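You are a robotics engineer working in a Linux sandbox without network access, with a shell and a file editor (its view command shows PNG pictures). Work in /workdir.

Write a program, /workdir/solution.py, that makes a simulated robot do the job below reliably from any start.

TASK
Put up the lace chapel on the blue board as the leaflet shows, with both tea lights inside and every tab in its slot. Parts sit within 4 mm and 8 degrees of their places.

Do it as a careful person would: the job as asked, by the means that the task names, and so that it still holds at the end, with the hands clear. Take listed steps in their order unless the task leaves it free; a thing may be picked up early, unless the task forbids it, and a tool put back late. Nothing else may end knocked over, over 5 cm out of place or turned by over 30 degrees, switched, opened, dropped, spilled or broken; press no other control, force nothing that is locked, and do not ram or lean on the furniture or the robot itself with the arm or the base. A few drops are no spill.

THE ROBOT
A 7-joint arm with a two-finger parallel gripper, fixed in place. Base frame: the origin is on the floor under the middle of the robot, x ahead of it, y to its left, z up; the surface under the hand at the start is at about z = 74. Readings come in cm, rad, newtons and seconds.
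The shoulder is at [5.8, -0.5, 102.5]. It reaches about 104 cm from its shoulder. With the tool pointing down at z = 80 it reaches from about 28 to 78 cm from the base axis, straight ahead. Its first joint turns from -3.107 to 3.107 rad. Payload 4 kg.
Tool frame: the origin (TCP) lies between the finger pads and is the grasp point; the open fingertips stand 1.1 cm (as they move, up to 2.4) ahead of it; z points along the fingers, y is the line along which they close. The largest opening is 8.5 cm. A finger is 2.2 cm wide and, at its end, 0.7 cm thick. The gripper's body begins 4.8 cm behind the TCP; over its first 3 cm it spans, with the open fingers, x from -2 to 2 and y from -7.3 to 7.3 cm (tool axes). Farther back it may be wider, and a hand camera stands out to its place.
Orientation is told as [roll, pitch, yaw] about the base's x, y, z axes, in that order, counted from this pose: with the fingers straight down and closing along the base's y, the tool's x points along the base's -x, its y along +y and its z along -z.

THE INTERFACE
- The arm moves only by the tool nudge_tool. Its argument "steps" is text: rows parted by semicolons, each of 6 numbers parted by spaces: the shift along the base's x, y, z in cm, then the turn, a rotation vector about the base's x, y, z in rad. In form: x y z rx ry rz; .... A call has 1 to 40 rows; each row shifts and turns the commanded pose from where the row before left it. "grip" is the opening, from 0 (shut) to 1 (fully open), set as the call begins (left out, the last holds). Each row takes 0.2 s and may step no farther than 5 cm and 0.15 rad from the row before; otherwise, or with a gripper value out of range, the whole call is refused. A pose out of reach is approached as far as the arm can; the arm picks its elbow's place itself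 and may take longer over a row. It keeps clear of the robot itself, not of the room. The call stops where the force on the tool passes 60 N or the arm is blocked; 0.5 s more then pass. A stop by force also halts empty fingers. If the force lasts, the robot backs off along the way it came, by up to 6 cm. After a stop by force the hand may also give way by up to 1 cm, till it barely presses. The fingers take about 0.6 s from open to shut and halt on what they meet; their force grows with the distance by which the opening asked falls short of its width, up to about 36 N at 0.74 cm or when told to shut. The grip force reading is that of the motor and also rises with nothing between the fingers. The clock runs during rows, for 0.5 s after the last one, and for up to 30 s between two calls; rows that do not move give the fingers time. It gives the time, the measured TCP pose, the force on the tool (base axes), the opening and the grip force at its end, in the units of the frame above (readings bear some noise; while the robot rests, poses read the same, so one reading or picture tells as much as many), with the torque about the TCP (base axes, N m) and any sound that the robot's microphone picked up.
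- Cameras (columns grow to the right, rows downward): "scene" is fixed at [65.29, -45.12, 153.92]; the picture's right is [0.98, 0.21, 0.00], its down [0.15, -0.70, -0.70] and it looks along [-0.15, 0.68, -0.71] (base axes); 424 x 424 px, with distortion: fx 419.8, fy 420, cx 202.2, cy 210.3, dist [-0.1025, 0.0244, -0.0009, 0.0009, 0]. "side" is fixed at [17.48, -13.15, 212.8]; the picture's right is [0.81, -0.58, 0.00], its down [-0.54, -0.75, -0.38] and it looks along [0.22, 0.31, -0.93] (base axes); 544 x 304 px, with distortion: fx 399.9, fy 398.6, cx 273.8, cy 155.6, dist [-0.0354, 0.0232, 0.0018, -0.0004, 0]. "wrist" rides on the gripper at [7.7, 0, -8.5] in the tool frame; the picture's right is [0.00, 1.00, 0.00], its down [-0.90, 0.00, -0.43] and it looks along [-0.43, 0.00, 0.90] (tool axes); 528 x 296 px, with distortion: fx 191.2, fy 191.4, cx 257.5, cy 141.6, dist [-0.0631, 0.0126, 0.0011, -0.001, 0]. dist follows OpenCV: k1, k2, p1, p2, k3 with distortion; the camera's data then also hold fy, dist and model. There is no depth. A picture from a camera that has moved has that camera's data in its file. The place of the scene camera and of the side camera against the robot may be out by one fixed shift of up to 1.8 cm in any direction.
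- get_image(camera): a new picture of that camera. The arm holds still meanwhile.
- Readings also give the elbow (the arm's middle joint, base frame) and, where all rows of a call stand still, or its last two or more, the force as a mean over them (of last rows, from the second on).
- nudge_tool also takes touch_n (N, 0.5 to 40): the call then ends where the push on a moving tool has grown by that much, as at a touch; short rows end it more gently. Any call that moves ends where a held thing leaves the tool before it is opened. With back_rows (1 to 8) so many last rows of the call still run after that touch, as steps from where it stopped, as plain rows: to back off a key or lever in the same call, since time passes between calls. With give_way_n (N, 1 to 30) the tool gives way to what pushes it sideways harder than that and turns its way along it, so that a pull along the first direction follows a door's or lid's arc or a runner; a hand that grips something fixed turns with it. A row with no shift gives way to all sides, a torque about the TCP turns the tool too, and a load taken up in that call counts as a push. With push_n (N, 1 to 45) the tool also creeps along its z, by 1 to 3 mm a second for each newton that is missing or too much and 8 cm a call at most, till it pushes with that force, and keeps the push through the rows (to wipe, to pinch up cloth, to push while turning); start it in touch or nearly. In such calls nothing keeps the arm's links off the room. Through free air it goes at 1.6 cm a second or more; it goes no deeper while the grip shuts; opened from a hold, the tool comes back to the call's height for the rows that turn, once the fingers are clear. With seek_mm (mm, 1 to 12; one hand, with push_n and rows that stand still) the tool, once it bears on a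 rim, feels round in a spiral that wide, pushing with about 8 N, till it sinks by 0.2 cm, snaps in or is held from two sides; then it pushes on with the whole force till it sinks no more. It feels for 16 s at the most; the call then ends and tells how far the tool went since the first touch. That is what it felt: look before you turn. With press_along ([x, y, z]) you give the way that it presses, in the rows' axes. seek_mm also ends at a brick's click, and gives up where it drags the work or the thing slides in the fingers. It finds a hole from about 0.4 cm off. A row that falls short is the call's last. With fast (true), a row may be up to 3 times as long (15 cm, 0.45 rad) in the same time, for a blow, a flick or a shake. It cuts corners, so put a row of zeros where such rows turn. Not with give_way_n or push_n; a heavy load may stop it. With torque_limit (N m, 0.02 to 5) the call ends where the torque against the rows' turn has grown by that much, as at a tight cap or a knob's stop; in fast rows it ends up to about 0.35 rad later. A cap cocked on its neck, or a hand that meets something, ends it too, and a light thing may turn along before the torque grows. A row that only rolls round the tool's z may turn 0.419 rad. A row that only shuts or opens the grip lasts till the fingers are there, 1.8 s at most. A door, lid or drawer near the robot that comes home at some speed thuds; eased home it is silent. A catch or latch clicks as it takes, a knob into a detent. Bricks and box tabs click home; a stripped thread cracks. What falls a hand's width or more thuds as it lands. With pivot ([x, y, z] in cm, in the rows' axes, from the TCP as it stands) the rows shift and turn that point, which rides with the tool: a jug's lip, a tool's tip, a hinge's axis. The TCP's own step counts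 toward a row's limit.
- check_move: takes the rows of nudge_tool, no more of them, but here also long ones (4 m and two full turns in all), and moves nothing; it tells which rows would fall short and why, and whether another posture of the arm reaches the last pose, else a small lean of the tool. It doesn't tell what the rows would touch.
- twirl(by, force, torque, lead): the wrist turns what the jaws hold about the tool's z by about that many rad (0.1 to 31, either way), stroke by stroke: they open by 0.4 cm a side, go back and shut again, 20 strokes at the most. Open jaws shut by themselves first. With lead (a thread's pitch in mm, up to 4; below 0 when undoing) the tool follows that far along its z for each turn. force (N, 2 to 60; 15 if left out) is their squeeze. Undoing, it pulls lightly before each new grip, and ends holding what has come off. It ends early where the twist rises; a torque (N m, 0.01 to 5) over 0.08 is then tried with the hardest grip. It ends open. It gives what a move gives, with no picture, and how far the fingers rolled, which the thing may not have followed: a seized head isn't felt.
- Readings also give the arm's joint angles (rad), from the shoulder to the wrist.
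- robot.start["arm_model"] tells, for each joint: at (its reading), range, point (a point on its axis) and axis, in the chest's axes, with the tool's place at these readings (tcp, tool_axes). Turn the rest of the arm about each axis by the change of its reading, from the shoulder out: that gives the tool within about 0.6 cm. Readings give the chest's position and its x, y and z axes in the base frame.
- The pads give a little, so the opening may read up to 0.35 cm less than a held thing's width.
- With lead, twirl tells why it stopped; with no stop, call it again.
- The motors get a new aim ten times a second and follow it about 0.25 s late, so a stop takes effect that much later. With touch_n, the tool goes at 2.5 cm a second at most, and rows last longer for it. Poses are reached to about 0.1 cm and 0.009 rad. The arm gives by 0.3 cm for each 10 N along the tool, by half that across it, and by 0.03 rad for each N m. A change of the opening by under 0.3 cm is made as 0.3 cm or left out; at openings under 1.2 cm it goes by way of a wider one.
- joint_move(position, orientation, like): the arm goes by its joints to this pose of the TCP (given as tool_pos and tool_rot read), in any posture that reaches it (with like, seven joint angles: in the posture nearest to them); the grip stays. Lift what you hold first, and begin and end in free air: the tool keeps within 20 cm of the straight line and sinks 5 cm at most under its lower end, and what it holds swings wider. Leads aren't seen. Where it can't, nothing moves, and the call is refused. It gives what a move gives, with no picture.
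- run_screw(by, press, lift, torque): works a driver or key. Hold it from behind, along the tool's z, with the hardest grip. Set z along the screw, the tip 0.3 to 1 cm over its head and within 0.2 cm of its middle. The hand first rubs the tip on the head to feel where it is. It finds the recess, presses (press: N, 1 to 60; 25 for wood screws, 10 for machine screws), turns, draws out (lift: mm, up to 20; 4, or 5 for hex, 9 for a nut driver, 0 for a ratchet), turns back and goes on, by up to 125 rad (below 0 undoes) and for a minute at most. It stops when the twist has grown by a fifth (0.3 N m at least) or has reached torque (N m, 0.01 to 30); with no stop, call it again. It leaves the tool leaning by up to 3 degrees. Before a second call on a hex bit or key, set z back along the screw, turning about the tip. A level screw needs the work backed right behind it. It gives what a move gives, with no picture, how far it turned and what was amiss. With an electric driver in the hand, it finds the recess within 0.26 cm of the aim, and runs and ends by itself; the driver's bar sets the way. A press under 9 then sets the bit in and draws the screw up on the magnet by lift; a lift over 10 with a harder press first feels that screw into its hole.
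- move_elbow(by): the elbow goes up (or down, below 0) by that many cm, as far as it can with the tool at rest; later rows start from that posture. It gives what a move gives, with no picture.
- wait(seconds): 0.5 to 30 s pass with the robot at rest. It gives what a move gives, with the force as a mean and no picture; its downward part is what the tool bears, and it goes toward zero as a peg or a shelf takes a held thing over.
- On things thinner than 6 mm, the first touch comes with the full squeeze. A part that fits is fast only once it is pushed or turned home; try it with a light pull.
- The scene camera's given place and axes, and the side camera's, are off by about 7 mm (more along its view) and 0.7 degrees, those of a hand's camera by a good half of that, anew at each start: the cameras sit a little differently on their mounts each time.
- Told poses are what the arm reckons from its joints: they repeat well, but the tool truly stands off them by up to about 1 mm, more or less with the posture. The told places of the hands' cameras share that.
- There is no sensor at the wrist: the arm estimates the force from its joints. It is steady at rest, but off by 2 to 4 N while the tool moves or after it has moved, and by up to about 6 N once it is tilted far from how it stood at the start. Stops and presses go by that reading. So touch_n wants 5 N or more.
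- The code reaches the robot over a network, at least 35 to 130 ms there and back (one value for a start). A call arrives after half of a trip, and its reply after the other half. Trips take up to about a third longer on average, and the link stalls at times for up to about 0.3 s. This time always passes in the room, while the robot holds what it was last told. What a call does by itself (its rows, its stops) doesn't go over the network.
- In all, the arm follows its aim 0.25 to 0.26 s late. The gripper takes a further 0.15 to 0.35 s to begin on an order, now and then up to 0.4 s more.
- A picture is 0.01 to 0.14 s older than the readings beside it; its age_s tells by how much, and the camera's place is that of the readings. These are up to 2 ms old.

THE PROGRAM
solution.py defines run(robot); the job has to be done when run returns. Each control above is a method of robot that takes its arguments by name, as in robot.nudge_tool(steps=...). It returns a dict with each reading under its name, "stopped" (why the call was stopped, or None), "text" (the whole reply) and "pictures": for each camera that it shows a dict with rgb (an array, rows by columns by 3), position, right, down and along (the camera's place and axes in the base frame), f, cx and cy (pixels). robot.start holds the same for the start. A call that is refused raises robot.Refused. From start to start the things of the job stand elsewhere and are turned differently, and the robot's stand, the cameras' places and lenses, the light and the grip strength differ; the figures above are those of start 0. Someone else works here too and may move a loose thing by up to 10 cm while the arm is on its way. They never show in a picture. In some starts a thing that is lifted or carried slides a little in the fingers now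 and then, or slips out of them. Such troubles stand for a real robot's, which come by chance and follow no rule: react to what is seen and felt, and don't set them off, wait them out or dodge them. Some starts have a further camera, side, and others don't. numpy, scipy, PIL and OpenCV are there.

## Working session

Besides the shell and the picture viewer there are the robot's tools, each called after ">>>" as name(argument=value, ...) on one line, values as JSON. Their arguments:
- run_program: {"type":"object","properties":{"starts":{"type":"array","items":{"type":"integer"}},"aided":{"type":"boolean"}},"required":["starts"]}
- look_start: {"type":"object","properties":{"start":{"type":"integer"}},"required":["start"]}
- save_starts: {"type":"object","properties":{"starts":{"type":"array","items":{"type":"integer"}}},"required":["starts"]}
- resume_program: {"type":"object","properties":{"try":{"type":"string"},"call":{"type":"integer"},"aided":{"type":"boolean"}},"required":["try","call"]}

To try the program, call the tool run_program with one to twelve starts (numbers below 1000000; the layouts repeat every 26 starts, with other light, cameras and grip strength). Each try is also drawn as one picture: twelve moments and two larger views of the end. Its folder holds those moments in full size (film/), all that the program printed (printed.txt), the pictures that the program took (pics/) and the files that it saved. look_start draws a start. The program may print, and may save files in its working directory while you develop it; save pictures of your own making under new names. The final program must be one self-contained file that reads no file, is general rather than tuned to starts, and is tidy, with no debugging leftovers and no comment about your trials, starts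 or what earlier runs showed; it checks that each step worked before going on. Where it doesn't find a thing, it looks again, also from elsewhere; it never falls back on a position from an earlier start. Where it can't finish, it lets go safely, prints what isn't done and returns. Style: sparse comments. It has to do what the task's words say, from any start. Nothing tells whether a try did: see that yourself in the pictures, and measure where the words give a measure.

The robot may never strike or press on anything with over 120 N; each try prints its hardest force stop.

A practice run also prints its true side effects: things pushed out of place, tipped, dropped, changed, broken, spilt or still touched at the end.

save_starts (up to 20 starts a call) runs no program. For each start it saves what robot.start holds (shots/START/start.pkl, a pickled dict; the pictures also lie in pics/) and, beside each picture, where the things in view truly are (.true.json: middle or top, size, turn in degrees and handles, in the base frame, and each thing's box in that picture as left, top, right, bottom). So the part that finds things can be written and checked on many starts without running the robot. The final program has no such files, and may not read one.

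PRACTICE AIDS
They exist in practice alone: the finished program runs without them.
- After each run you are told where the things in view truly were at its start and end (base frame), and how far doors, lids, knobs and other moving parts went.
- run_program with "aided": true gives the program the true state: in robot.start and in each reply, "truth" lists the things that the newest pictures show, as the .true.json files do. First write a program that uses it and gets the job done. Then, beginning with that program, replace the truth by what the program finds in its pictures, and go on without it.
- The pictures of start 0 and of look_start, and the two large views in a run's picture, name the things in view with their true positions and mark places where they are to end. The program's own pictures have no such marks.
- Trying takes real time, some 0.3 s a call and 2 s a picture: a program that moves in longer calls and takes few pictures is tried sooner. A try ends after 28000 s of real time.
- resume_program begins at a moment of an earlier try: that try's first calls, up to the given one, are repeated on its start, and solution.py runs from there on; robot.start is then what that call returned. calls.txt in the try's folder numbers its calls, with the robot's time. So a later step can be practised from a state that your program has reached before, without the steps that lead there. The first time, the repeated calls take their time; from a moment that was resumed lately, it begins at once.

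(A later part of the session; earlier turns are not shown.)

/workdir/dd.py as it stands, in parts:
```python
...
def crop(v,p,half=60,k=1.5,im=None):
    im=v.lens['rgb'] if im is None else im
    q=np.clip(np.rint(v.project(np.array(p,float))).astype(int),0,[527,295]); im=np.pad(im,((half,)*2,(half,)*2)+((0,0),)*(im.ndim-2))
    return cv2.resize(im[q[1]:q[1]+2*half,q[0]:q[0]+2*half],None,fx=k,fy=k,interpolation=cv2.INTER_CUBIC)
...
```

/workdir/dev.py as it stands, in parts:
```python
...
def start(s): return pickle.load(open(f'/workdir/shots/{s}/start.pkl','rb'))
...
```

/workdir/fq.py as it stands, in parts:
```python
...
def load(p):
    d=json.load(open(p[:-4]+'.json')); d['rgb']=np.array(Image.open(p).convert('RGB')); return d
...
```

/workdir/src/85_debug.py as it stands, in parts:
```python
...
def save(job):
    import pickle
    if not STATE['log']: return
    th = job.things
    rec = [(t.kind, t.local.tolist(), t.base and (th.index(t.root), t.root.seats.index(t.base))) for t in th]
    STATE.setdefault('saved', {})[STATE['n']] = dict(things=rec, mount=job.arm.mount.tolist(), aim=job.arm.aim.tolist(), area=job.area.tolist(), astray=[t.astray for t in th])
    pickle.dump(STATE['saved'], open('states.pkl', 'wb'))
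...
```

>>> run_program(starts=[556,557,558,559,560,561,562,563,564,565,566,567])

```text
start 556: the program ran to its end; ended at 880 s after 585 calls; force stops 0; side effects: none; picture: runs/043_start556/film.png
truly, at the start (base frame, cm): blue slotted board middle [46.4, -27.4, 75.1], turned -156.0 degrees; lace fence middle [30.1, -7.2, 76.8], turned -88.0 degrees; lace fence middle [33.9, -7.1, 76.8], turned -88.0 degrees; lace fence middle [37.7, -6.9, 76.8], turned -88.0 degrees; lace fence middle [41.5, -6.8, 76.8], turned -88.0 degrees; tall lace wall middle [45.5, -6.6, 81.1], turned -88.0 degrees; tall lace wall middle [49.3, -6.4, 81.1], turned -88.0 degrees; tall lace wall middle [53.1, -6.3, 81.1], turned -88.0 degrees; tall lace wall middle [56.9, -6.1, 81.1], turned -88.0 degrees; lace fir middle [39.1, -58.4, 79.2], turned -86.0 degrees; lace fir middle [42.9, -58.2, 79.2], turned -86.0 degrees; lace fir middle [46.7, -57.9, 79.2], turned -86.0 degrees; long lace wall middle [50.5, -57.6, 77.9], turned -86.0 degrees; long lace wall middle [54.3, -57.4, 77.9], turned -86.0 degrees; lace gable middle [58.1, -57.1, 79.9], turned -86.0 degrees; lace gable middle [61.9, -56.8, 79.9], turned -86.0 degrees
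truly, at the end (base frame, cm): blue slotted board middle [46.3, -27.3, 75.1], turned -157.0 degrees; lace fence middle [49.0, -19.4, 76.8], turned -157.0 degrees; lace fence middle [54.9, -16.9, 76.8], turned 23.0 degrees; lace fence middle [38.7, -23.9, 76.8], turned 23.0 degrees; lace fence middle [32.9, -26.4, 76.8], turned 23.0 degrees; tall lace wall middle [51.2, -28.2, 81.1], turned -66.0 degrees; tall lace wall middle [52.6, -24.7, 81.1], turned 23.0 degrees; tall lace wall middle [56.2, -26.1, 81.1], turned -67.0 degrees; tall lace wall middle [54.7, -29.7, 81.1], turned 23.0 degrees; lace fir middle [33.8, -32.2, 79.2], turned 23.0 degrees; lace fir middle [36.2, -37.7, 79.2], turned 24.0 degrees; lace fir middle [60.4, -26.1, 79.2], turned -157.0 degrees; long lace wall middle [45.3, -34.7, 77.9], turned 23.0 degrees; long lace wall middle [42.4, -28.1, 77.9], turned 23.0 degrees; lace gable middle [48.9, -29.2, 79.9], turned -67.0 degrees; lace gable middle [38.8, -33.6, 79.9], turned 113.0 degrees
The chapel is up.

start 557: the program ran to its end; ended at 829 s after 563 calls; force stops 0; side effects: none; picture: runs/043_start557/film.png
truly, at the start (base frame, cm): blue slotted board middle [63.2, 21.0, 75.1], turned 52.0 degrees; lace fence middle [37.4, 27.6, 76.8], turned -53.0 degrees; lace fence middle [40.4, 29.9, 76.8], turned -53.0 degrees; lace fence middle [43.5, 32.1, 76.8], turned -53.0 degrees; lace fence middle [46.5, 34.4, 76.8], turned -53.0 degrees; tall lace wall middle [49.7, 36.8, 81.1], turned -53.0 degrees; tall lace wall middle [52.7, 39.0, 81.1], turned -53.0 degrees; tall lace wall middle [55.8, 41.3, 81.1], turned -53.0 degrees; tall lace wall middle [58.8, 43.6, 81.1], turned -53.0 degrees; lace fir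 middle [66.1, -3.1, 79.2], turned -47.0 degrees; lace fir middle [68.9, -0.5, 79.2], turned -47.0 degrees; lace fir middle [71.7, 2.1, 79.2], turned -47.0 degrees; long lace wall middle [74.5, 4.7, 77.9], turned -47.0 degrees; long lace wall middle [77.3, 7.3, 77.9], turned -47.0 degrees; lace gable middle [80.1, 9.8, 79.9], turned -47.0 degrees; lace gable middle [82.8, 12.4, 79.9], turned -47.0 degrees
truly, at the end (base frame, cm): blue slotted board middle [63.2, 21.0, 75.1], turned 52.0 degrees; lace fence middle [64.7, 12.8, 76.8], turned -128.0 degrees; lace fence middle [71.5, 21.6, 76.8], turned -128.0 degrees; lace fence middle [60.8, 7.7, 76.8], turned -127.0 degrees; lace fence middle [75.4, 26.7, 76.8], turned -128.0 degrees; tall lace wall middle [58.5, 19.4, 81.1], turned 142.0 degrees; tall lace wall middle [58.9, 15.6, 81.1], turned -127.0 degrees; tall lace wall middle [54.6, 18.9, 81.1], turned -128.0 degrees; tall lace wall middle [55.2, 15.1, 81.1], turned 143.0 degrees; lace fir middle [51.4, 13.1, 79.2], turned -128.0 degrees; lace fir middle [67.0, 35.0, 79.2], turned 52.0 degrees; lace fir middle [71.7, 31.2, 79.2], turned 52.0 degrees; long lace wall middle [60.4, 27.9, 77.9], turned 52.0 degrees; long lace wall middle [66.1, 23.5, 77.9], turned 52.0 degrees; lace gable middle [66.7, 30.2, 79.9], turned -37.0 degrees; lace gable middle [60.0, 21.4, 79.9], turned -37.0 degrees
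The chapel is up.

start 558: the program ran to its end; ended at 961 s after 629 calls; force stops 0; side effects: none; picture: runs/043_start558/film.png
truly, at the start (base frame, cm): blue slotted board middle [57.8, 20.2, 75.1], turned -47.0 degrees; lace fence middle [32.1, 27.1, 76.8], turned -47.0 degrees; lace fence middle [34.9, 29.7, 76.8], turned -47.0 degrees; lace fence middle [37.7, 32.3, 76.8], turned -47.0 degrees; lace fence middle [40.4, 34.9, 76.8], turned -47.0 degrees; tall lace wall middle [43.3, 37.6, 81.1], turned -47.0 degrees; tall lace wall middle [46.1, 40.2, 81.1], turned -47.0 degrees; tall lace wall middle [48.9, 42.8, 81.1], turned -47.0 degrees; tall lace wall middle [51.6, 45.4, 81.1], turned -47.0 degrees; lace fir middle [64.1, -11.3, 79.2], turned -50.0 degrees; lace fir middle [67.0, -8.9, 79.2], turned -50.0 degrees; lace fir middle [69.9, -6.5, 79.2], turned -50.0 degrees; long lace wall middle [72.8, -4.0, 77.9], turned -50.0 degrees; long lace wall middle [75.7, -1.6, 77.9], turned -50.0 degrees; lace gable middle [78.7, 0.8, 79.9], turned -50.0 degrees; lace gable middle [81.6, 3.3, 79.9], turned -50.0 degrees
truly, at the end (base frame, cm): blue slotted board middle [57.8, 20.2, 75.1], turned -47.0 degrees; lace fence middle [61.4, 7.2, 76.8], turned -47.0 degrees; lace fence middle [49.4, 20.2, 76.8], turned 133.0 degrees; lace fence middle [45.0, 24.9, 76.8], turned -47.0 degrees; lace fence middle [57.0, 12.0, 76.8], turned 133.0 degrees; tall lace wall middle [53.2, 25.3, 81.1], turned 133.0 degrees; tall lace wall middle [57.0, 25.2, 81.1], turned -137.0 degrees; tall lace wall middle [53.3, 29.1, 81.1], turned -137.0 degrees; tall lace wall middle [57.2, 29.0, 81.1], turned 133.0 degrees; lace fir middle [70.9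, 14.2, 79.2], turned -47.0 degrees; lace fir middle [51.9, 33.2, 79.2], turned 133.0 degrees; lace fir middle [66.5, 10.1, 79.2], turned -47.0 degrees; long lace wall middle [59.8, 16.8, 77.9], turned -47.0 degrees; long lace wall middle [65.1, 21.8, 77.9], turned -47.0 degrees; lace gable middle [66.2, 15.3, 79.9], turned 43.0 degrees; lace gable middle [58.7, 23.3, 79.9], turned 43.0 degrees
The chapel is up.

start 559: the program ran to its end; ended at 827 s after 579 calls; force stops 0; side effects: none; picture: runs/043_start559/film.png
truly, at the start (base frame, cm): blue slotted board middle [46.3, -10.4, 75.1], turned -172.0 degrees; lace fence middle [35.5, 9.2, 76.8], turned -91.0 degrees; lace fence middle [39.3, 9.1, 76.8], turned -91.0 degrees; lace fence middle [43.1, 9.0, 76.8], turned -91.0 degrees; lace fence middle [46.9, 9.0, 76.8], turned -91.0 degrees; tall lace wall middle [50.8, 8.9, 81.1], turned -91.0 degrees; tall lace wall middle [54.6, 8.8, 81.1], turned -91.0 degrees; tall lace wall middle [58.4, 8.7, 81.1], turned -91.0 degrees; tall lace wall middle [62.2, 8.6, 81.1], turned -91.0 degrees; lace fir middle [35.2, -29.8, 79.2], turned -92.0 degrees; lace fir middle [39.0, -30.0, 79.2], turned -92.0 degrees; lace fir middle [42.8, -30.1, 79.2], turned -92.0 degrees; long lace wall middle [46.6, -30.2, 77.9], turned -92.0 degrees; long lace wall middle [50.4, -30.4, 77.9], turned -92.0 degrees; lace gable middle [54.1, -30.5, 79.9], turned -92.0 degrees; lace gable middle [57.9, -30.6, 79.9], turned -92.0 degrees
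truly, at the end (base frame, cm): blue slotted board middle [46.3, -10.4, 75.1], turned -172.0 degrees; lace fence middle [57.2, -2.6, 76.8], turned -172.0 degrees; lace fence middle [33.5, -6.1, 76.8], turned -171.0 degrees; lace fence middle [39.8, -5.1, 76.8], turned -171.0 degrees; lace fence middle [51.0, -3.5, 76.8], turned -171.0 degrees; tall lace wall middle [53.0, -9.5, 81.1], turned -172.0 degrees; tall lace wall middle [50.8, -12.6, 81.1], turned 98.0 degrees; tall lace wall middle [56.1, -11.8, 81.1], turned 98.0 degrees; tall lace wall middle [53.8, -14.9, 81.1], turned -171.0 degrees; lace fir middle [33.8, -17.9, 79.2], turned 9.0 degrees; lace fir middle [33.0, -11.9, 79.2], turned 9.0 degrees; lace fir middle [60.2, -12.9, 79.2], turned 9.0 degrees; long lace wall middle [43.4, -17.3, 77.9], turned 9.0 degrees; long lace wall middle [42.3, -10.2, 77.9], turned 8.0 degrees; lace gable middle [37.4, -14.6, 79.9], turned -82.0 degrees; lace gable middle [48.3, -13.0, 79.9], turned -82.0 degrees
The chapel is up.

start 560: the program ran to its end; ended at 852 s after 590 calls; force stops 0; side effects: none; picture: runs/043_start560/film.png
truly, at the start (base frame, cm): blue slotted board middle [47.7, -35.3, 75.1], turned 5.0 degrees; lace fence middle [32.9, -6.8, 76.8], turned -116.0 degrees; lace fence middle [36.3, -8.5, 76.8], turned -116.0 degrees; lace fence middle [39.7, -10.1, 76.8], turned -116.0 degrees; lace fence middle [43.2, -11.7, 76.8], turned -116.0 degrees; tall lace wall middle [46.7, -13.4, 81.1], turned -116.0 degrees; tall lace wall middle [50.1, -15.1, 81.1], turned -116.0 degrees; tall lace wall middle [53.6, -16.7, 81.1], turned -116.0 degrees; tall lace wall middle [57.0, -18.4, 81.1], turned -116.0 degrees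; lace fir middle [37.5, -53.8, 79.2], turned -96.0 degrees; lace fir middle [41.3, -54.2, 79.2], turned -96.0 degrees; lace fir middle [45.0, -54.6, 79.2], turned -96.0 degrees; long lace wall middle [48.8, -55.0, 77.9], turned -96.0 degrees; long lace wall middle [52.6, -55.4, 77.9], turned -96.0 degrees; lace gable middle [56.4, -55.8, 79.9], turned -96.0 degrees; lace gable middle [60.2, -56.2, 79.9], turned -96.0 degrees
truly, at the end (base frame, cm): blue slotted board middle [47.7, -35.2, 75.1], turned 5.0 degrees; lace fence middle [42.7, -41.9, 76.8], turned 5.0 degrees; lace fence middle [53.8, -40.9, 76.8], turned -175.0 degrees; lace fence middle [36.2, -42.5, 76.8], turned -175.0 degrees; lace fence middle [60.2, -40.3, 76.8], turned -175.0 degrees; tall lace wall middle [37.9, -33.3, 81.1], turned 95.0 degrees; tall lace wall middle [43.2, -32.8, 81.1], turned 95.0 degrees; tall lace wall middle [40.9, -35.7, 81.1], turned -175.0 degrees; tall lace wall middle [40.4, -30.3, 81.1], turned -174.0 degrees; lace fir middle [33.9, -31.9, 79.2], turned -175.0 degrees; lace fir middle [60.5, -28.5, 79.2], turned 5.0 degrees; lace fir middle [61.1, -34.5, 79.2], turned 5.0 degrees; long lace wall middle [50.9, -28.5, 77.9], turned 5.0 degrees; long lace wall middle [51.6, -35.7, 77.9], turned 5.0 degrees; lace gable middle [56.8, -31.5, 79.9], turned -85.0 degrees; lace gable middle [45.8, -32.5, 79.9], turned 95.0 degrees
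The chapel is up.

start 561: the program ran to its end; ended at 907 s after 633 calls; force stops 0; side effects: none; picture: runs/043_start561/film.png
truly, at the start (base frame, cm): blue slotted board middle [48.5, -22.6, 75.1], turned -14.0 degrees; lace fence middle [34.4, 1.0, 76.8], turned -94.0 degrees; lace fence middle [38.2, 0.7, 76.8], turned -94.0 degrees; lace fence middle [42.0, 0.4, 76.8], turned -94.0 degrees; lace fence middle [45.8, 0.1, 76.8], turned -94.0 degrees; tall lace wall middle [49.7, -0.2, 81.1], turned -94.0 degrees; tall lace wall middle [53.5, -0.4, 81.1], turned -94.0 degrees; tall lace wall middle [57.3, -0.7, 81.1], turned -94.0 degrees; tall lace wall middle [61.1, -1.0, 81.1], turned -94.0 degrees; lace fir middle [33.3, -42.4, 79.2], turned -94.0 degrees; lace fir middle [37.1, -42.7, 79.2], turned -94.0 degrees; lace fir middle [40.9, -42.9, 79.2], turned -94.0 degrees; long lace wall middle [44.6, -43.2, 77.9], turned -94.0 degrees; long lace wall middle [48.4, -43.4, 77.9], turned -94.0 degrees; lace gable middle [52.2, -43.7, 79.9], turned -94.0 degrees; lace gable middle [56.0, -43.9, 79.9], turned -94.0 degrees
truly, at the end (base frame, cm): blue slotted board middle [48.5, -22.6, 75.1], turned -14.0 degrees; lace fence middle [41.7, -27.3, 76.8], turned -14.0 degrees; lace fence middle [52.5, -29.9, 76.8], turned 166.0 degrees; lace fence middle [58.7, -31.4, 76.8], turned 166.0 degrees; lace fence middle [35.4, -25.7, 76.8], turned 167.0 degrees; tall lace wall middle [45.1, -18.9, 81.1], turned 76.0 degrees; tall lace wall middle [42.0, -20.9, 81.1], turned 166.0 degrees; tall lace wall middle [39.9, -17.6, 81.1], turned 76.0 degrees; tall lace wall middle [43.3, -15.6, 81.1], turned 166.0 degrees; lace fir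 middle [62.9, -20.4, 79.2], turned -14.0 degrees; lace fir middle [61.5, -26.3, 79.2], turned -14.0 degrees; lace fir middle [36.6, -15.0, 79.2], turned 166.0 degrees; long lace wall middle [52.1, -24.3, 77.9], turned -14.0 degrees; long lace wall middle [53.8, -17.3, 77.9], turned -14.0 degrees; lace gable middle [58.3, -22.1, 79.9], turned -104.0 degrees; lace gable middle [47.6, -19.5, 79.9], turned -104.0 degrees
The chapel is up.

start 562: the program ran to its end; ended at 1292 s after 769 calls; force stops 0; side effects: none; picture: runs/043_start562/film.png
truly, at the start (base frame, cm): blue slotted board middle [46.3, -14.9, 75.1], turned 161.0 degrees; lace fence middle [31.9, 4.0, 76.8], turned -90.0 degrees; lace fence middle [35.7, 4.0, 76.8], turned -90.0 degrees; lace fence middle [39.5, 4.0, 76.8], turned -90.0 degrees; lace fence middle [43.3, 4.0, 76.8], turned -90.0 degrees; tall lace wall middle [47.2, 4.0, 81.1], turned -90.0 degrees; tall lace wall middle [51.0, 4.0, 81.1], turned -90.0 degrees; tall lace wall middle [54.8, 4.0, 81.1], turned -90.0 degrees; tall lace wall middle [58.6, 4.0, 81.1], turned -90.0 degrees; lace fir middle [40.4, -45.1, 79.2], turned -110.0 degrees; lace fir middle [43.9, -46.4, 79.2], turned -110.0 degrees; lace fir middle [47.5, -47.7, 79.2], turned -110.0 degrees; long lace wall middle [51.0, -49.0, 77.9], turned -110.0 degrees; long lace wall middle [54.6, -50.3, 77.9], turned -110.0 degrees; lace gable middle [58.2, -51.7, 79.9], turned -110.0 degrees; lace gable middle [61.7, -53.0, 79.9], turned -110.0 degrees
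truly, at the end (base frame, cm): blue slotted board middle [47.6, -13.4, 75.1], turned 167.0 degrees; lace fence middle [54.5, -8.6, 76.8], turned 167.0 degrees; lace fence middle [60.6, -10.0, 76.8], turned 167.0 degrees; lace fence middle [43.5, -6.0, 76.8], turned 167.0 degrees; lace fence middle [37.2, -4.6, 76.8], turned 167.0 degrees; tall lace wall middle [54.1, -15.0, 81.1], turned 167.0 degrees; tall lace wall middle [56.2, -18.2, 81.1], turned 77.0 degrees; tall lace wall middle [50.9, -17.0, 81.1], turned 78.0 degrees; tall lace wall middle [53.0, -20.2, 81.1], turned 167.0 degrees; lace fir middle [59.6, -20.7, 79.2], turned -13.0 degrees; lace fir middle [34.6, -9.9, 79.2], turned -13.0 degrees; lace fir middle [33.2, -15.7, 79.2], turned -13.0 degrees; long lace wall middle [42.3, -18.7, 77.9], turned -13.0 degrees; long lace wall middle [44.0, -11.7, 77.9], turned -13.0 degrees; lace gable middle [37.7, -13.9, 79.9], turned 77.0 degrees; lace gable middle [48.5, -16.4, 79.9], turned 77.0 degrees
The chapel is up.

start 563: the program ran to its end; ended at 2960 s after 1462 calls; force stops 0; side effects: none; picture: runs/043_start563/film.png
truly, at the start (base frame, cm): blue slotted board middle [52.6, 32.6, 75.1], turned -45.0 degrees; lace fence middle [25.2, 36.6, 76.8], turned -42.0 degrees; lace fence middle [27.7, 39.4, 76.8], turned -42.0 degrees; lace fence middle [30.3, 42.3, 76.8], turned -42.0 degrees; lace fence middle [32.8, 45.1, 76.8], turned -42.0 degrees; tall lace wall middle [35.4, 48.0, 81.1], turned -42.0 degrees; tall lace wall middle [37.9, 50.9, 81.1], turned -42.0 degrees; tall lace wall middle [40.4, 53.7, 81.1], turned -42.0 degrees; tall lace wall middle [43.0, 56.6, 81.1], turned -42.0 degrees; lace fir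 middle [65.9, 1.7, 79.2], turned -37.0 degrees; lace fir middle [68.2, 4.7, 79.2], turned -37.0 degrees; lace fir middle [70.5, 7.8, 79.2], turned -37.0 degrees; long lace wall middle [72.8, 10.8, 77.9], turned -37.0 degrees; long lace wall middle [75.1, 13.8, 77.9], turned -37.0 degrees; lace gable middle [77.3, 16.9, 79.9], turned -37.0 degrees; lace gable middle [79.6, 19.9, 79.9], turned -37.0 degrees
truly, at the end (base frame, cm): blue slotted board middle [52.6, 32.6, 75.1], turned -45.0 degrees; lace fence middle [25.2, 36.6, 76.8], turned -42.0 degrees; lace fence middle [27.7, 39.4, 76.8], turned -42.0 degrees; lace fence middle [30.3, 42.3, 76.8], turned -42.0 degrees; lace fence middle [32.8, 45.1, 76.8], turned -42.0 degrees; tall lace wall middle [35.4, 48.0, 81.1], turned -42.0 degrees; tall lace wall middle [37.9, 50.9, 81.1], turned -42.0 degrees; tall lace wall middle [40.4, 53.7, 81.1], turned -42.0 degrees; tall lace wall middle [43.0, 56.6, 81.1], turned -42.0 degrees; lace fir middle [65.9, 1.7, 79.2], turned -37.0 degrees; lace fir middle [68.2, 4.7, 79.2], turned -37.0 degrees; lace fir middle [70.5, 7.8, 79.2], turned -37.0 degrees; long lace wall middle [72.8, 10.8, 77.9], turned -37.0 degrees; long lace wall middle [75.1, 13.8, 77.9], turned -37.0 degrees; lace gable middle [77.3, 16.9, 79.9], turned -37.0 degrees; lace gable middle [79.6, 19.9, 79.9], turned -37.0 degrees
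Stopped: the tea light is not to be found
Not in place: 2 x tea light, 2 x long wall, 2 x gable, 4 x tall wall, 1 x spire, 1 x roof, 4 x fence, 3 x fir

start 564: the program ran to its end; ended at 932 s after 646 calls; force stops 0; side effects: none; picture: runs/043_start564/film.png
truly, at the start (base frame, cm): blue slotted board middle [52.7, 30.1, 75.1], turned -40.0 degrees; lace fence middle [28.8, 39.0, 76.8], turned -44.0 degrees; lace fence middle [31.4, 41.7, 76.8], turned -44.0 degrees; lace fence middle [34.1, 44.4, 76.8], turned -44.0 degrees; lace fence middle [36.7, 47.1, 76.8], turned -44.0 degrees; tall lace wall middle [39.5, 49.9, 81.1], turned -44.0 degrees; tall lace wall middle [42.1, 52.7, 81.1], turned -44.0 degrees; tall lace wall middle [44.8, 55.4, 81.1], turned -44.0 degrees; tall lace wall middle [47.4, 58.1, 81.1], turned -44.0 degrees; lace fir middle [70.1, 3.8, 79.2], turned -37.0 degrees; lace fir middle [72.4, 6.8, 79.2], turned -37.0 degrees; lace fir middle [74.6, 9.9, 79.2], turned -37.0 degrees; long lace wall middle [76.9, 12.9, 77.9], turned -37.0 degrees; long lace wall middle [79.2, 16.0, 77.9], turned -37.0 degrees; lace gable middle [81.5, 19.0, 79.9], turned -37.0 degrees; lace gable middle [83.8, 22.1, 79.9], turned -37.0 degrees
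truly, at the end (base frame, cm): blue slotted board middle [52.7, 30.1, 75.1], turned -40.0 degrees; lace fence middle [44.1, 29.2, 77.3], turned 140.0 degrees; lace fence middle [39.4, 33.0, 76.8], turned -40.0 degrees; lace fence middle [52.9, 21.8, 76.8], turned 140.0 degrees; lace fence middle [57.9, 17.6, 76.8], turned 140.0 degrees; tall lace wall middle [51.3, 34.9, 81.1], turned -130.0 degrees; tall lace wall middle [47.1, 38.4, 81.1], turned -130.0 degrees; tall lace wall middle [50.9, 38.6, 81.1], turned 140.0 degrees; tall lace wall middle [47.5, 34.6, 81.1], turned -40.0 degrees; lace fir middle [66.4, 25.8, 79.2], turned -40.0 degrees; lace fir middle [62.6, 21.1, 79.2], turned -40.0 degrees; long lace wall middle [55.1, 27.0, 77.9], turned -40.0 degrees; long lace wall middle [59.7, 32.5, 77.9], turned -40.0 degrees; lace gable middle [53.2, 33.3, 79.9], turned 50.0 degrees; lace gable middle [61.7, 26.3, 79.9], turned 50.0 degrees; lace roof middle [57.5, 29.8, 83.8], turned -40.0 degrees
The chapel is up.

start 565: the program ran to its end; ended at 919 s after 655 calls; force stops 0; side effects: none; picture: runs/043_start565/film.png
truly, at the start (base frame, cm): blue slotted board middle [59.0, 30.8, 75.1], turned -23.0 degrees; lace fence middle [27.3, 32.5, 76.8], turned -44.0 degrees; lace fence middle [29.9, 35.2, 76.8], turned -44.0 degrees; lace fence middle [32.5, 38.0, 76.8], turned -44.0 degrees; lace fence middle [35.2, 40.7, 76.8], turned -44.0 degrees; tall lace wall middle [37.9, 43.6, 81.1], turned -44.0 degrees; tall lace wall middle [40.5, 46.3, 81.1], turned -44.0 degrees; tall lace wall middle [43.2, 49.0, 81.1], turned -44.0 degrees; tall lace wall middle [45.8, 51.8, 81.1], turned -44.0 degrees; lace fir middle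 [64.7, -1.0, 79.2], turned -49.0 degrees; lace fir middle [67.6, 1.5, 79.2], turned -49.0 degrees; lace fir middle [70.5, 4.0, 79.2], turned -49.0 degrees; long lace wall middle [73.4, 6.5, 77.9], turned -49.0 degrees; long lace wall middle [76.3, 9.0, 77.9], turned -49.0 degrees; lace gable middle [79.1, 11.4, 79.9], turned -49.0 degrees; lace gable middle [82.0, 13.9, 79.9], turned -49.0 degrees
truly, at the end (base frame, cm): blue slotted board middle [59.0, 30.9, 75.1], turned -23.0 degrees; lace fence middle [51.4, 27.4, 76.8], turned 157.0 degrees; lace fence middle [61.7, 23.0, 76.8], turned 157.0 degrees; lace fence middle [67.5, 20.5, 76.8], turned 157.0 degrees; lace fence middle [45.6, 30.0, 76.8], turned 157.0 degrees; tall lace wall middle [56.3, 35.1, 81.1], turned -114.0 degrees; tall lace wall middle [52.8, 33.7, 81.1], turned 157.0 degrees; tall lace wall middle [51.3, 37.3, 81.1], turned -113.0 degrees; tall lace wall middle [54.9, 38.6, 81.2], turned 157.0 degrees; lace fir middle [48.5, 40.3, 79.2], turned 157.0 degrees; lace fir middle [71.1, 25.1, 79.2], turned -23.0 degrees; lace fir middle [73.4, 30.7, 79.2], turned -23.0 degrees; long lace wall middle [62.3, 28.6, 77.9], turned -23.0 degrees; long lace wall middle [65.1, 35.2, 77.9], turned -23.0 degrees; lace gable middle [68.7, 29.8, 79.9], turned 67.0 degrees; lace gable middle [58.7, 34.2, 79.9], turned 67.0 degrees
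The chapel is up.

start 566: the program ran to its end; ended at 875 s after 603 calls; force stops 0; side effects: none; picture: runs/043_start566/film.png
truly, at the start (base frame, cm): blue slotted board middle [50.1, 25.9, 75.1], turned 43.0 degrees; lace fence middle [27.7, 27.3, 76.8], turned -40.0 degrees; lace fence middle [30.1, 30.2, 76.8], turned -40.0 degrees; lace fence middle [32.6, 33.1, 76.8], turned -40.0 degrees; lace fence middle [35.0, 36.0, 76.8], turned -40.0 degrees; tall lace wall middle [37.6, 39.0, 81.1], turned -40.0 degrees; tall lace wall middle [40.0, 41.9, 81.1], turned -40.0 degrees; tall lace wall middle [42.5, 44.8, 81.1], turned -40.0 degrees; tall lace wall middle [44.9, 47.7, 81.1], turned -40.0 degrees; lace fir middle [56.1, -5.2, 79.2], turned -52.0 degrees; lace fir middle [59.0, -2.9, 79.2], turned -52.0 degrees; lace fir middle [62.0, -0.5, 79.2], turned -52.0 degrees; long lace wall middle [65.0, 1.8, 77.9], turned -52.0 degrees; long lace wall middle [68.0, 4.2, 77.9], turned -52.0 degrees; lace gable middle [71.0, 6.5, 79.9], turned -52.0 degrees; lace gable middle [74.0, 8.9, 79.9], turned -52.0 degrees
truly, at the end (base frame, cm): blue slotted board middle [50.0, 25.9, 75.1], turned 43.0 degrees; lace fence middle [50.2, 17.5, 76.8], turned -136.0 degrees; lace fence middle [58.3, 25.2, 76.8], turned -136.0 degrees; lace fence middle [63.0, 29.6, 76.8], turned -137.0 degrees; lace fence middle [45.6, 13.2, 76.8], turned -137.0 degrees; tall lace wall middle [45.1, 25.1, 81.1], turned 133.0 degrees; tall lace wall middle [45.0, 21.3, 81.1], turned -136.0 degrees; tall lace wall middle [41.2, 21.4, 81.1], turned 133.0 degrees; tall lace wall middle [41.3, 25.2, 81.1], turned -137.0 degrees; lace fir middle [56.0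, 39.1, 79.2], turned 43.0 degrees; lace fir middle [60.1, 34.7, 79.2], turned 44.0 degrees; lace fir middle [37.2, 19.9, 79.2], turned -137.0 degrees; long lace wall middle [53.4, 28.0, 77.9], turned 44.0 degrees; long lace wall middle [48.4, 33.2, 77.9], turned 43.0 degrees; lace gable middle [47.0, 26.8, 79.9], turned -47.0 degrees; lace gable middle [54.9, 34.4, 79.9], turned -47.0 degrees
The chapel is up.

start 567: the program ran to its end; ended at 837 s after 623 calls; force stops 0; side effects: none; picture: runs/043_start567/film.png
truly, at the start (base frame, cm): blue slotted board middle [55.2, 20.6, 75.1], turned -120.0 degrees; lace fence middle [27.0, 32.7, 76.8], turned -53.0 degrees; lace fence middle [30.1, 35.0, 76.8], turned -53.0 degrees; lace fence middle [33.1, 37.3, 76.8], turned -53.0 degrees; lace fence middle [36.1, 39.6, 76.8], turned -53.0 degrees; tall lace wall middle [39.3, 42.0, 81.1], turned -53.0 degrees; tall lace wall middle [42.3, 44.3, 81.1], turned -53.0 degrees; tall lace wall middle [45.3, 46.6, 81.1], turned -53.0 degrees; tall lace wall middle [48.3, 48.9, 81.1], turned -53.0 degrees; lace fir middle [61.0, -10.0, 79.2], turned -35.0 degrees; lace fir middle [63.2, -6.9, 79.2], turned -35.0 degrees; lace fir middle [65.3, -3.7, 79.2], turned -35.0 degrees; long lace wall middle [67.5, -0.6, 77.9], turned -35.0 degrees; long lace wall middle [69.7, 2.5, 77.9], turned -35.0 degrees; lace gable middle [71.8, 5.6, 79.9], turned -35.0 degrees; lace gable middle [74.0, 8.8, 79.9], turned -35.0 degrees
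truly, at the end (base frame, cm): blue slotted board middle [55.2, 20.6, 75.1], turned -120.0 degrees; lace fence middle [56.0, 34.1, 76.8], turned -120.0 degrees; lace fence middle [52.7, 28.5, 76.8], turned 60.0 degrees; lace fence middle [47.0, 18.9, 76.8], turned -120.0 degrees; lace fence middle [43.8, 13.4, 76.8], turned -120.0 degrees; tall lace wall middle [59.8, 22.7, 81.1], turned 150.0 degrees; tall lace wall middle [58.8, 26.4, 81.1], turned -120.0 degrees; tall lace wall middle [62.5, 27.4, 81.1], turned 149.0 degrees; tall lace wall middle [63.5, 23.6, 81.1], turned -120.0 degrees; lace fir middle [53.2, 6.2, 79.2], turned 60.0 degrees; lace fir middle [48.0, 9.3, 79.2], turned 60.0 degrees; lace fir middle [65.9, 29.8, 79.2], turned 60.0 degrees; long lace wall middle [52.5, 17.6, 77.9], turned 60.0 degrees; long lace wall middle [58.8, 14.0, 77.9], turned 60.0 degrees; lace gable middle [58.5, 20.5, 79.9], turned -31.0 degrees; lace gable middle [52.9, 11.1, 79.9], turned -30.0 degrees
The chapel is up.
```

```bash
cd /workdir; mkdir -p keep/043 && for s in 562 563 564; do cp -r runs/043_start$s keep/043/; done; python3 - <<'E'
import glob,re
for r in sorted(glob.glob('/workdir/runs/043_*')):
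    L=[l.split() for l in open(r+'/calls.txt')]
    L=[l for l in L if l[3]!='move_elbow']
    s=''.join({'nudge_tool':'n','get_image':'I','joint_move':'J'}[l[3]] for l in L)
    print(r[-3:], [(L[m.start()][0],L[m.start()][1],m.group().count('I')) for m in re.finditer(r'(nI){6,}',s)][1:9], s.count('J'))
    if r[-3:]=='563': print(s[:260])
    if r[-3:]=='564': print(s[330:])
E
```

```text
556 [] 6
557 [] 6
558 [('424', '617.2', 8), ('464', '700.5', 10)] 6
559 [] 6
560 [] 6
561 [] 6
562 [('412', '640.9', 8), ('438', '703.1', 8), ('463', '767.0', 8), ('488', '824.4', 8), ('657', '1085.9', 12), ('699', '1160.3', 8), ('736', '1225.5', 16)] 6
563 [('36', '76.3', 6), ('67', '142.9', 8), ('96', '203.7', 8), ('129', '278.6', 8), ('158', '338.2', 8), ('187', '395.1', 8), ('217', '457.5', 8), ('246', '515.9', 8)] 276
nJIJIJIJIJIJInInInInInInInInInInInnInInInInInInnInInnnnnnnnnnnInInInInInInInInJIJIJIJIJIJInInInInInInInInInJIJIJIJIJIJInInInInInInInInInJIJIJIJIJIJInInInInInInInInInJIJIJIJIJIJInInInInInInInInInJIJIJIJIJIJInInInInInInInInInJIJIJIJIJIJInInInInInInInInInJIJIJIJI
564 [('76', '138.2', 11), ('457', '647.1', 10)] 6
nnnnnInInnnnnInInnnnnnnnnnnnnnnnInInnnnnInInnnnnnnnnnnnnnnnnInInnnInnInInnnnnnnnnnInnInInnnInnInInnnnnnnnnnInnInInnnnnnnnnnInInInInInInInInInInnnnnInInnnnnnnnnnnnnnnnInInnnnnInInnnnnnnnnnnnnnnnInInnnnnInInnnnnnnnnnnnnnnnInInnnnnnInInnnnnnnnnnnnnnnnnInInnnnnInInnnnnnnnnnnnnnnnInInnnnnInInnnnnnnnnnnnnnnnInInInIn
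565 [('407', '551.1', 9)] 6
566 [('414', '590.5', 10)] 6
567 [] 6
```

View /workdir/runs/043_start563/film.png

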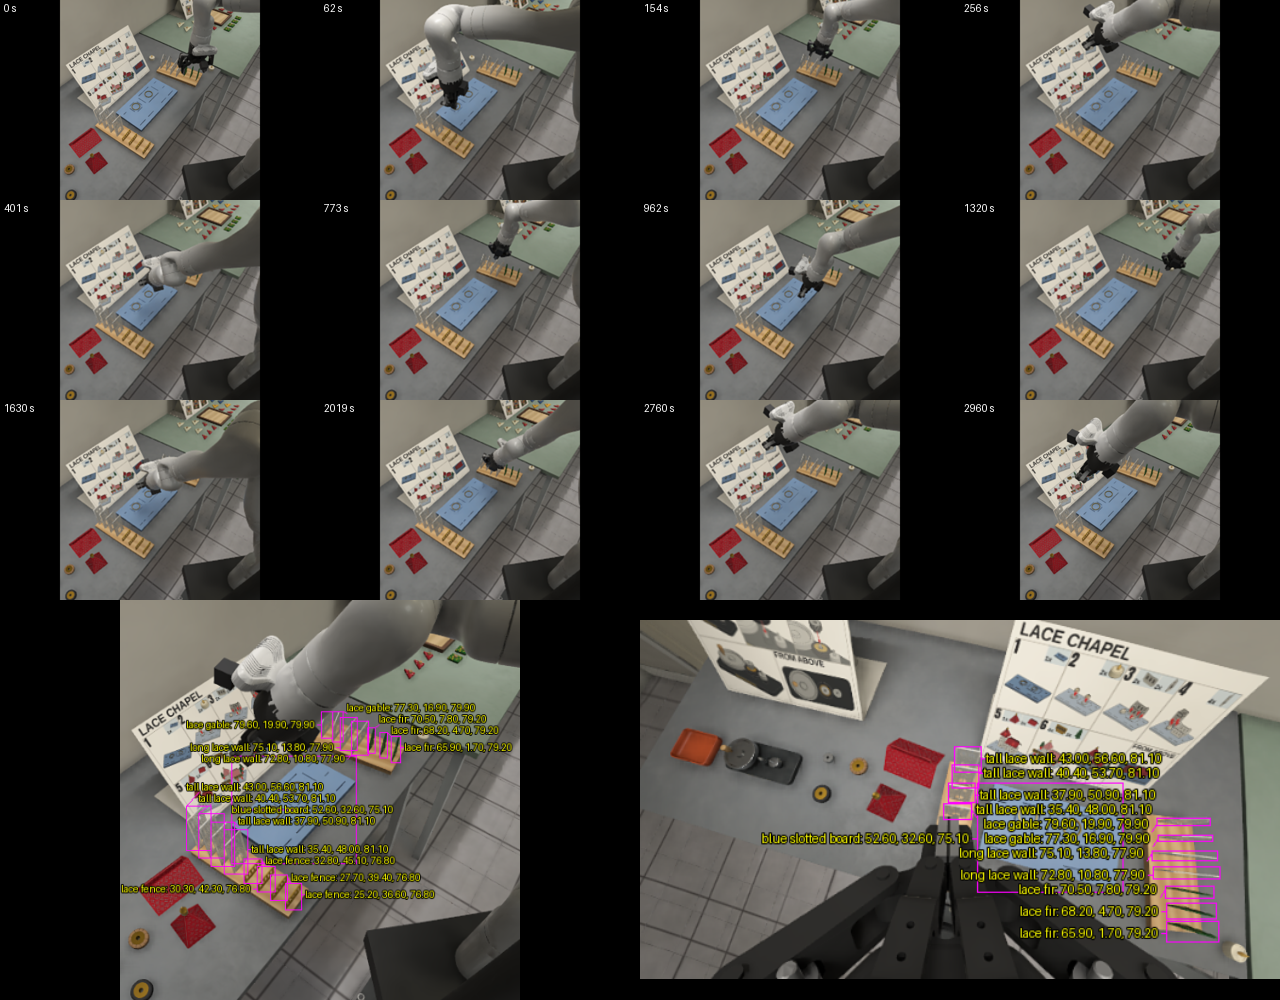

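```bash
cd /workdir && cat > fp.py <<'E'
import sys, glob, numpy as np, json
from PIL import Image, ImageDraw
def pics(r):
    L=[l.split() for l in open(r+'/calls.txt') if 'get_image' in l]
    ps = sorted(glob.glob(r+'/pics/*_wrist.png'), key=lambda p:int(p.split('/')[-1].split('_')[0]))[-len(L):]
    return {int(l[0]):p for l,p in zip(L,ps)}
if __name__=='__main__':
    r=sys.argv[1]; lo,hi=int(sys.argv[2]),int(sys.argv[3]); tiles=[]
    for n,p in pics(r).items():
        if lo<=n<=hi:
            a=Image.open(p).convert('RGB'); ImageDraw.Draw(a).text((3,3), f"{n} {json.load(open(p[:-4]+'.json'))['position']}", fill='yellow'); tiles.append(a)
    im=Image.new('RGB',(528*3,296*((len(tiles)+2)//3)))
    for i,a in enumerate(tiles): im.paste(a,(528*(i%3),296*(i//3)))
    im.save('v/a.png')
E
rm -f v/a.png; python3 fp.py keep/043/043_start563 46 72; sed -n 48,70p keep/043/043_start563/calls.txt | tr '\n' ';'; cat src/85_debug.py | head -70; cat src/90_wrap.py; cat mk.py
```

```text
48 108.3 s move_elbow;49 108.3 s get_image;50 113.5 s nudge_tool;51 113.6 s get_image;52 118.6 s nudge_tool;53 121.1 s nudge_tool;54 121.1 s get_image;55 123.1 s nudge_tool;56 123.2 s get_image;57 124.0 s nudge_tool;58 126.0 s nudge_tool;59 127.6 s nudge_tool;60 128.8 s nudge_tool;61 129.9 s nudge_tool;62 131.5 s nudge_tool;63 134.8 s nudge_tool;64 135.6 s nudge_tool;65 137.7 s nudge_tool;66 139.7 s nudge_tool;67 142.9 s nudge_tool;68 142.9 s get_image;69 150.0 s nudge_tool;70 150.0 s get_image;

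def xyt(T): return np.r_[T[:2, 3], np.degrees(np.arctan2(T[1, 0], T[0, 0]))].round(2)
STATE = dict(n=0, t=0, log=None)
np.set_printoptions(suppress=True, linewidth=200)
def trace(*a):
    if STATE['log']: print('%4d %6.1f' % (STATE['n'], STATE['t']), *a, file=STATE['log'], flush=True)
    elif STATE.get('echo'): print(*a)
def snap(arm, tag):
    arm.robot.get_image(camera='scene' if tag == 'scene' else 'wrist'); trace('snap', tag)
def hook(job): pass
def keep(job, part, views, centre, hints):
    import pickle, os
    if not STATE['log']: return
    save(job)
    STATE['saved'][STATE['n']]['case'] = dict(part=job.things.index(part), centre=centre, hints=hints, views=[v.lens['n'] for v in views])
    STATE.setdefault('cases', {})[STATE['n']] = STATE['saved'][STATE['n']]
    pickle.dump(STATE['cases'], open('cases.pkl', 'wb'))
    for v in views:
        name = 'view%d.pkl' % v.lens['n']
        if not os.path.exists(name) and len(STATE['cases']) < 25:
            pickle.dump({**v.lens, 'rgb': cv2.imencode('.webp', np.asarray(v.lens['rgb'], np.uint8), [cv2.IMWRITE_WEBP_QUALITY, 101])[1]}, open(name, 'wb'))
def save(job):
    import pickle
    if not STATE['log']: return
    th = job.things
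    rec = [(t.kind, t.local.tolist(), t.base and (th.index(t.root), t.root.seats.index(t.base))) for t in th]
    STATE.setdefault('saved', {})[STATE['n']] = dict(things=rec, mount=job.arm.mount.tolist(), aim=job.arm.aim.tolist(), area=job.area.tolist(), astray=[t.astray for t in th])
    pickle.dump(STATE['saved'], open('states.pkl', 'wb'))
def restore(job, d):
    job.things = th = [Thing(k, np.array(l)) for k, l, b in d['things']]
    for t, (k, l, b) in zip(th, d['things']):
        if b: t.base = th[b[0]].seats[b[1]]
        if k == 'board': job.board = t
    job.mark_area()
    for t, a in zip(th, d.get('astray', [])): t.astray = a
    job.arm.mount, job.arm.aim = np.array(d['mount']), np.array(d['aim'])
class Spy:
    def __init__(s, r): s.r = r; s.start = r.start; s.Refused = r.Refused; s.calls = []
    def __getattr__(s, name):
        def f(**k):
            out = getattr(s.r, name)(**k); STATE['n'] += 1; STATE['t'] = out.get('time_s', STATE['t'])
            STATE['opening'] = out.get('grip_width', STATE.get('opening'))
            for p in (out.get('pictures') or {}).values(): p['n'], p['opening'] = STATE['n'], STATE['opening']
            s.calls.append((STATE['n'], name, k, {a: b for a, b in out.items() if a != 'pictures'}))
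            odd = {a: b for a, b in out.items() if 'sound' in a or 'reach' in a or (a == 'stopped' and b)}
            if odd: trace('!!', odd)
            return out
        return f
_run = run
def run(robot):
    import pickle
    STATE['log'] = open('log.txt', 'w'); spy = Spy(robot)
    try: _run(spy)
    finally: pickle.dump(spy.calls, open('calls.pkl', 'wb'))
import sys,glob,pickle
s=''.join(open(f).read() for f in sorted(glob.glob('src/*.py')))
a=[x for x in sys.argv[1:] if not x.endswith('.py')]
if a:
    st=pickle.load(open(f'runs/{a[0]}/states.pkl','rb')); n=int(a[1])
    s+=f"\nSTATE['n']={n}\nJob.survey=lambda job: restore(job,{st[n]!r})\n"
for x in sys.argv[1:]:
    if x.endswith('.py'): s+=open(x).read()
compile(s,'s','exec'); open('solution.py','w').write(s)
```

View /workdir/v/a.png

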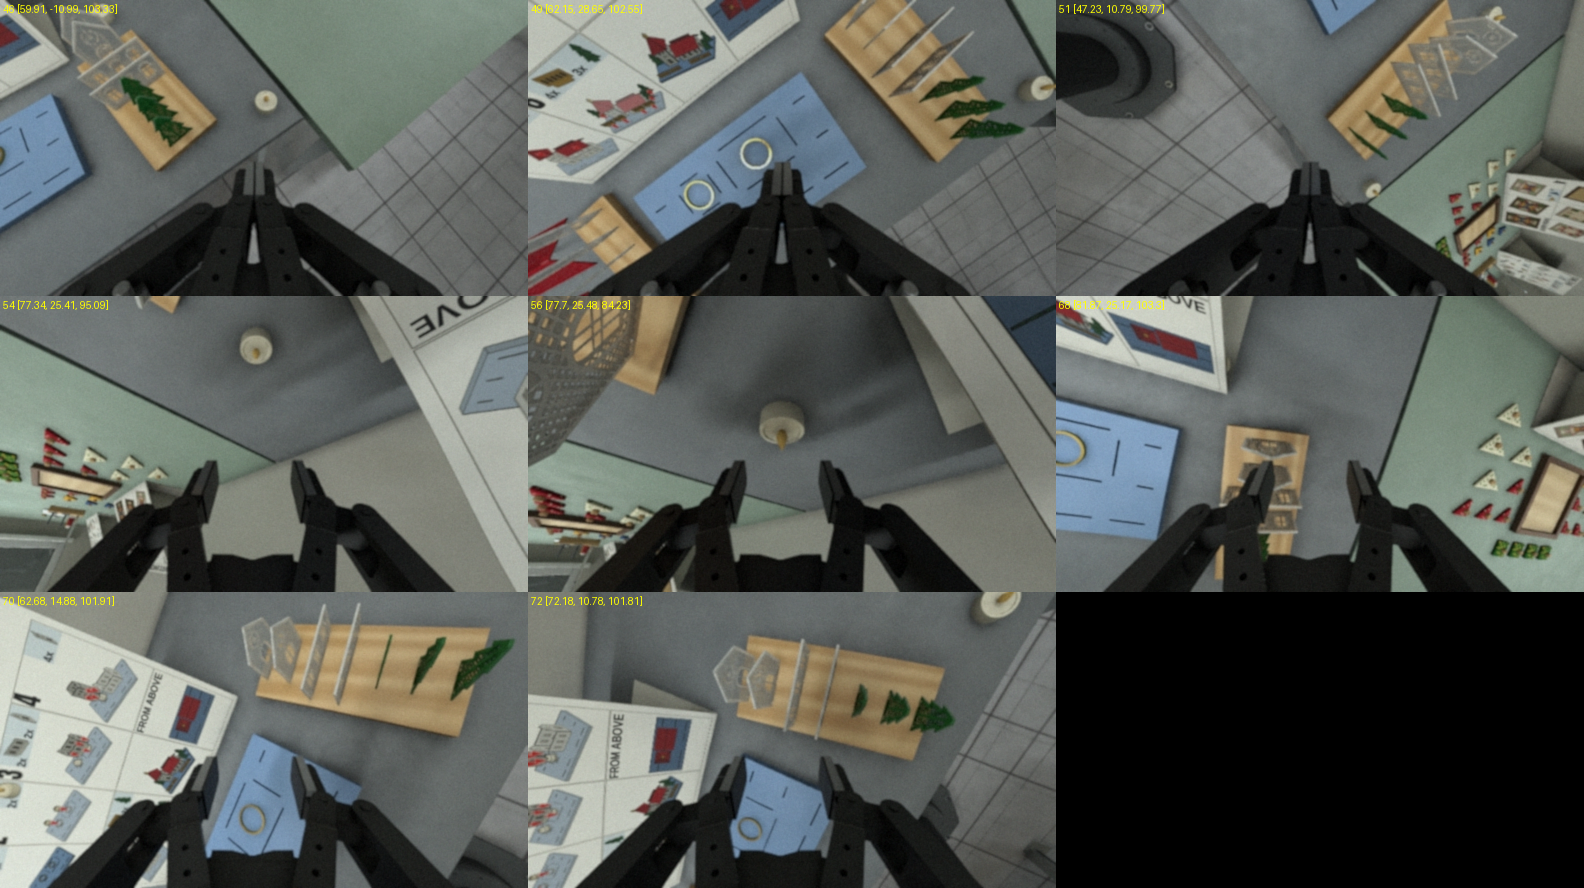

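```bash
cd /workdir && rm -f v/a.png v/b.png; python3 - <<'E'
from PIL import Image
import glob
f=sorted(glob.glob('keep/043/043_start563/film/*.png'))
ims=[Image.open(f[i]).convert('RGB') for i in (0,2,11)]
print(ims[0].size)
w,h=ims[0].size
im=Image.new('RGB',(3*500,500))
for i,a in enumerate(ims): im.paste(a.crop((int(w*.35),int(h*.55),int(w*.8),h)).resize((500,500),Image.BICUBIC),(500*i,0))
im.save('v/b.png')
E
python3 fp.py keep/043/043_start564 505 560; python3 mk.py
```

```text
(640, 400)
```

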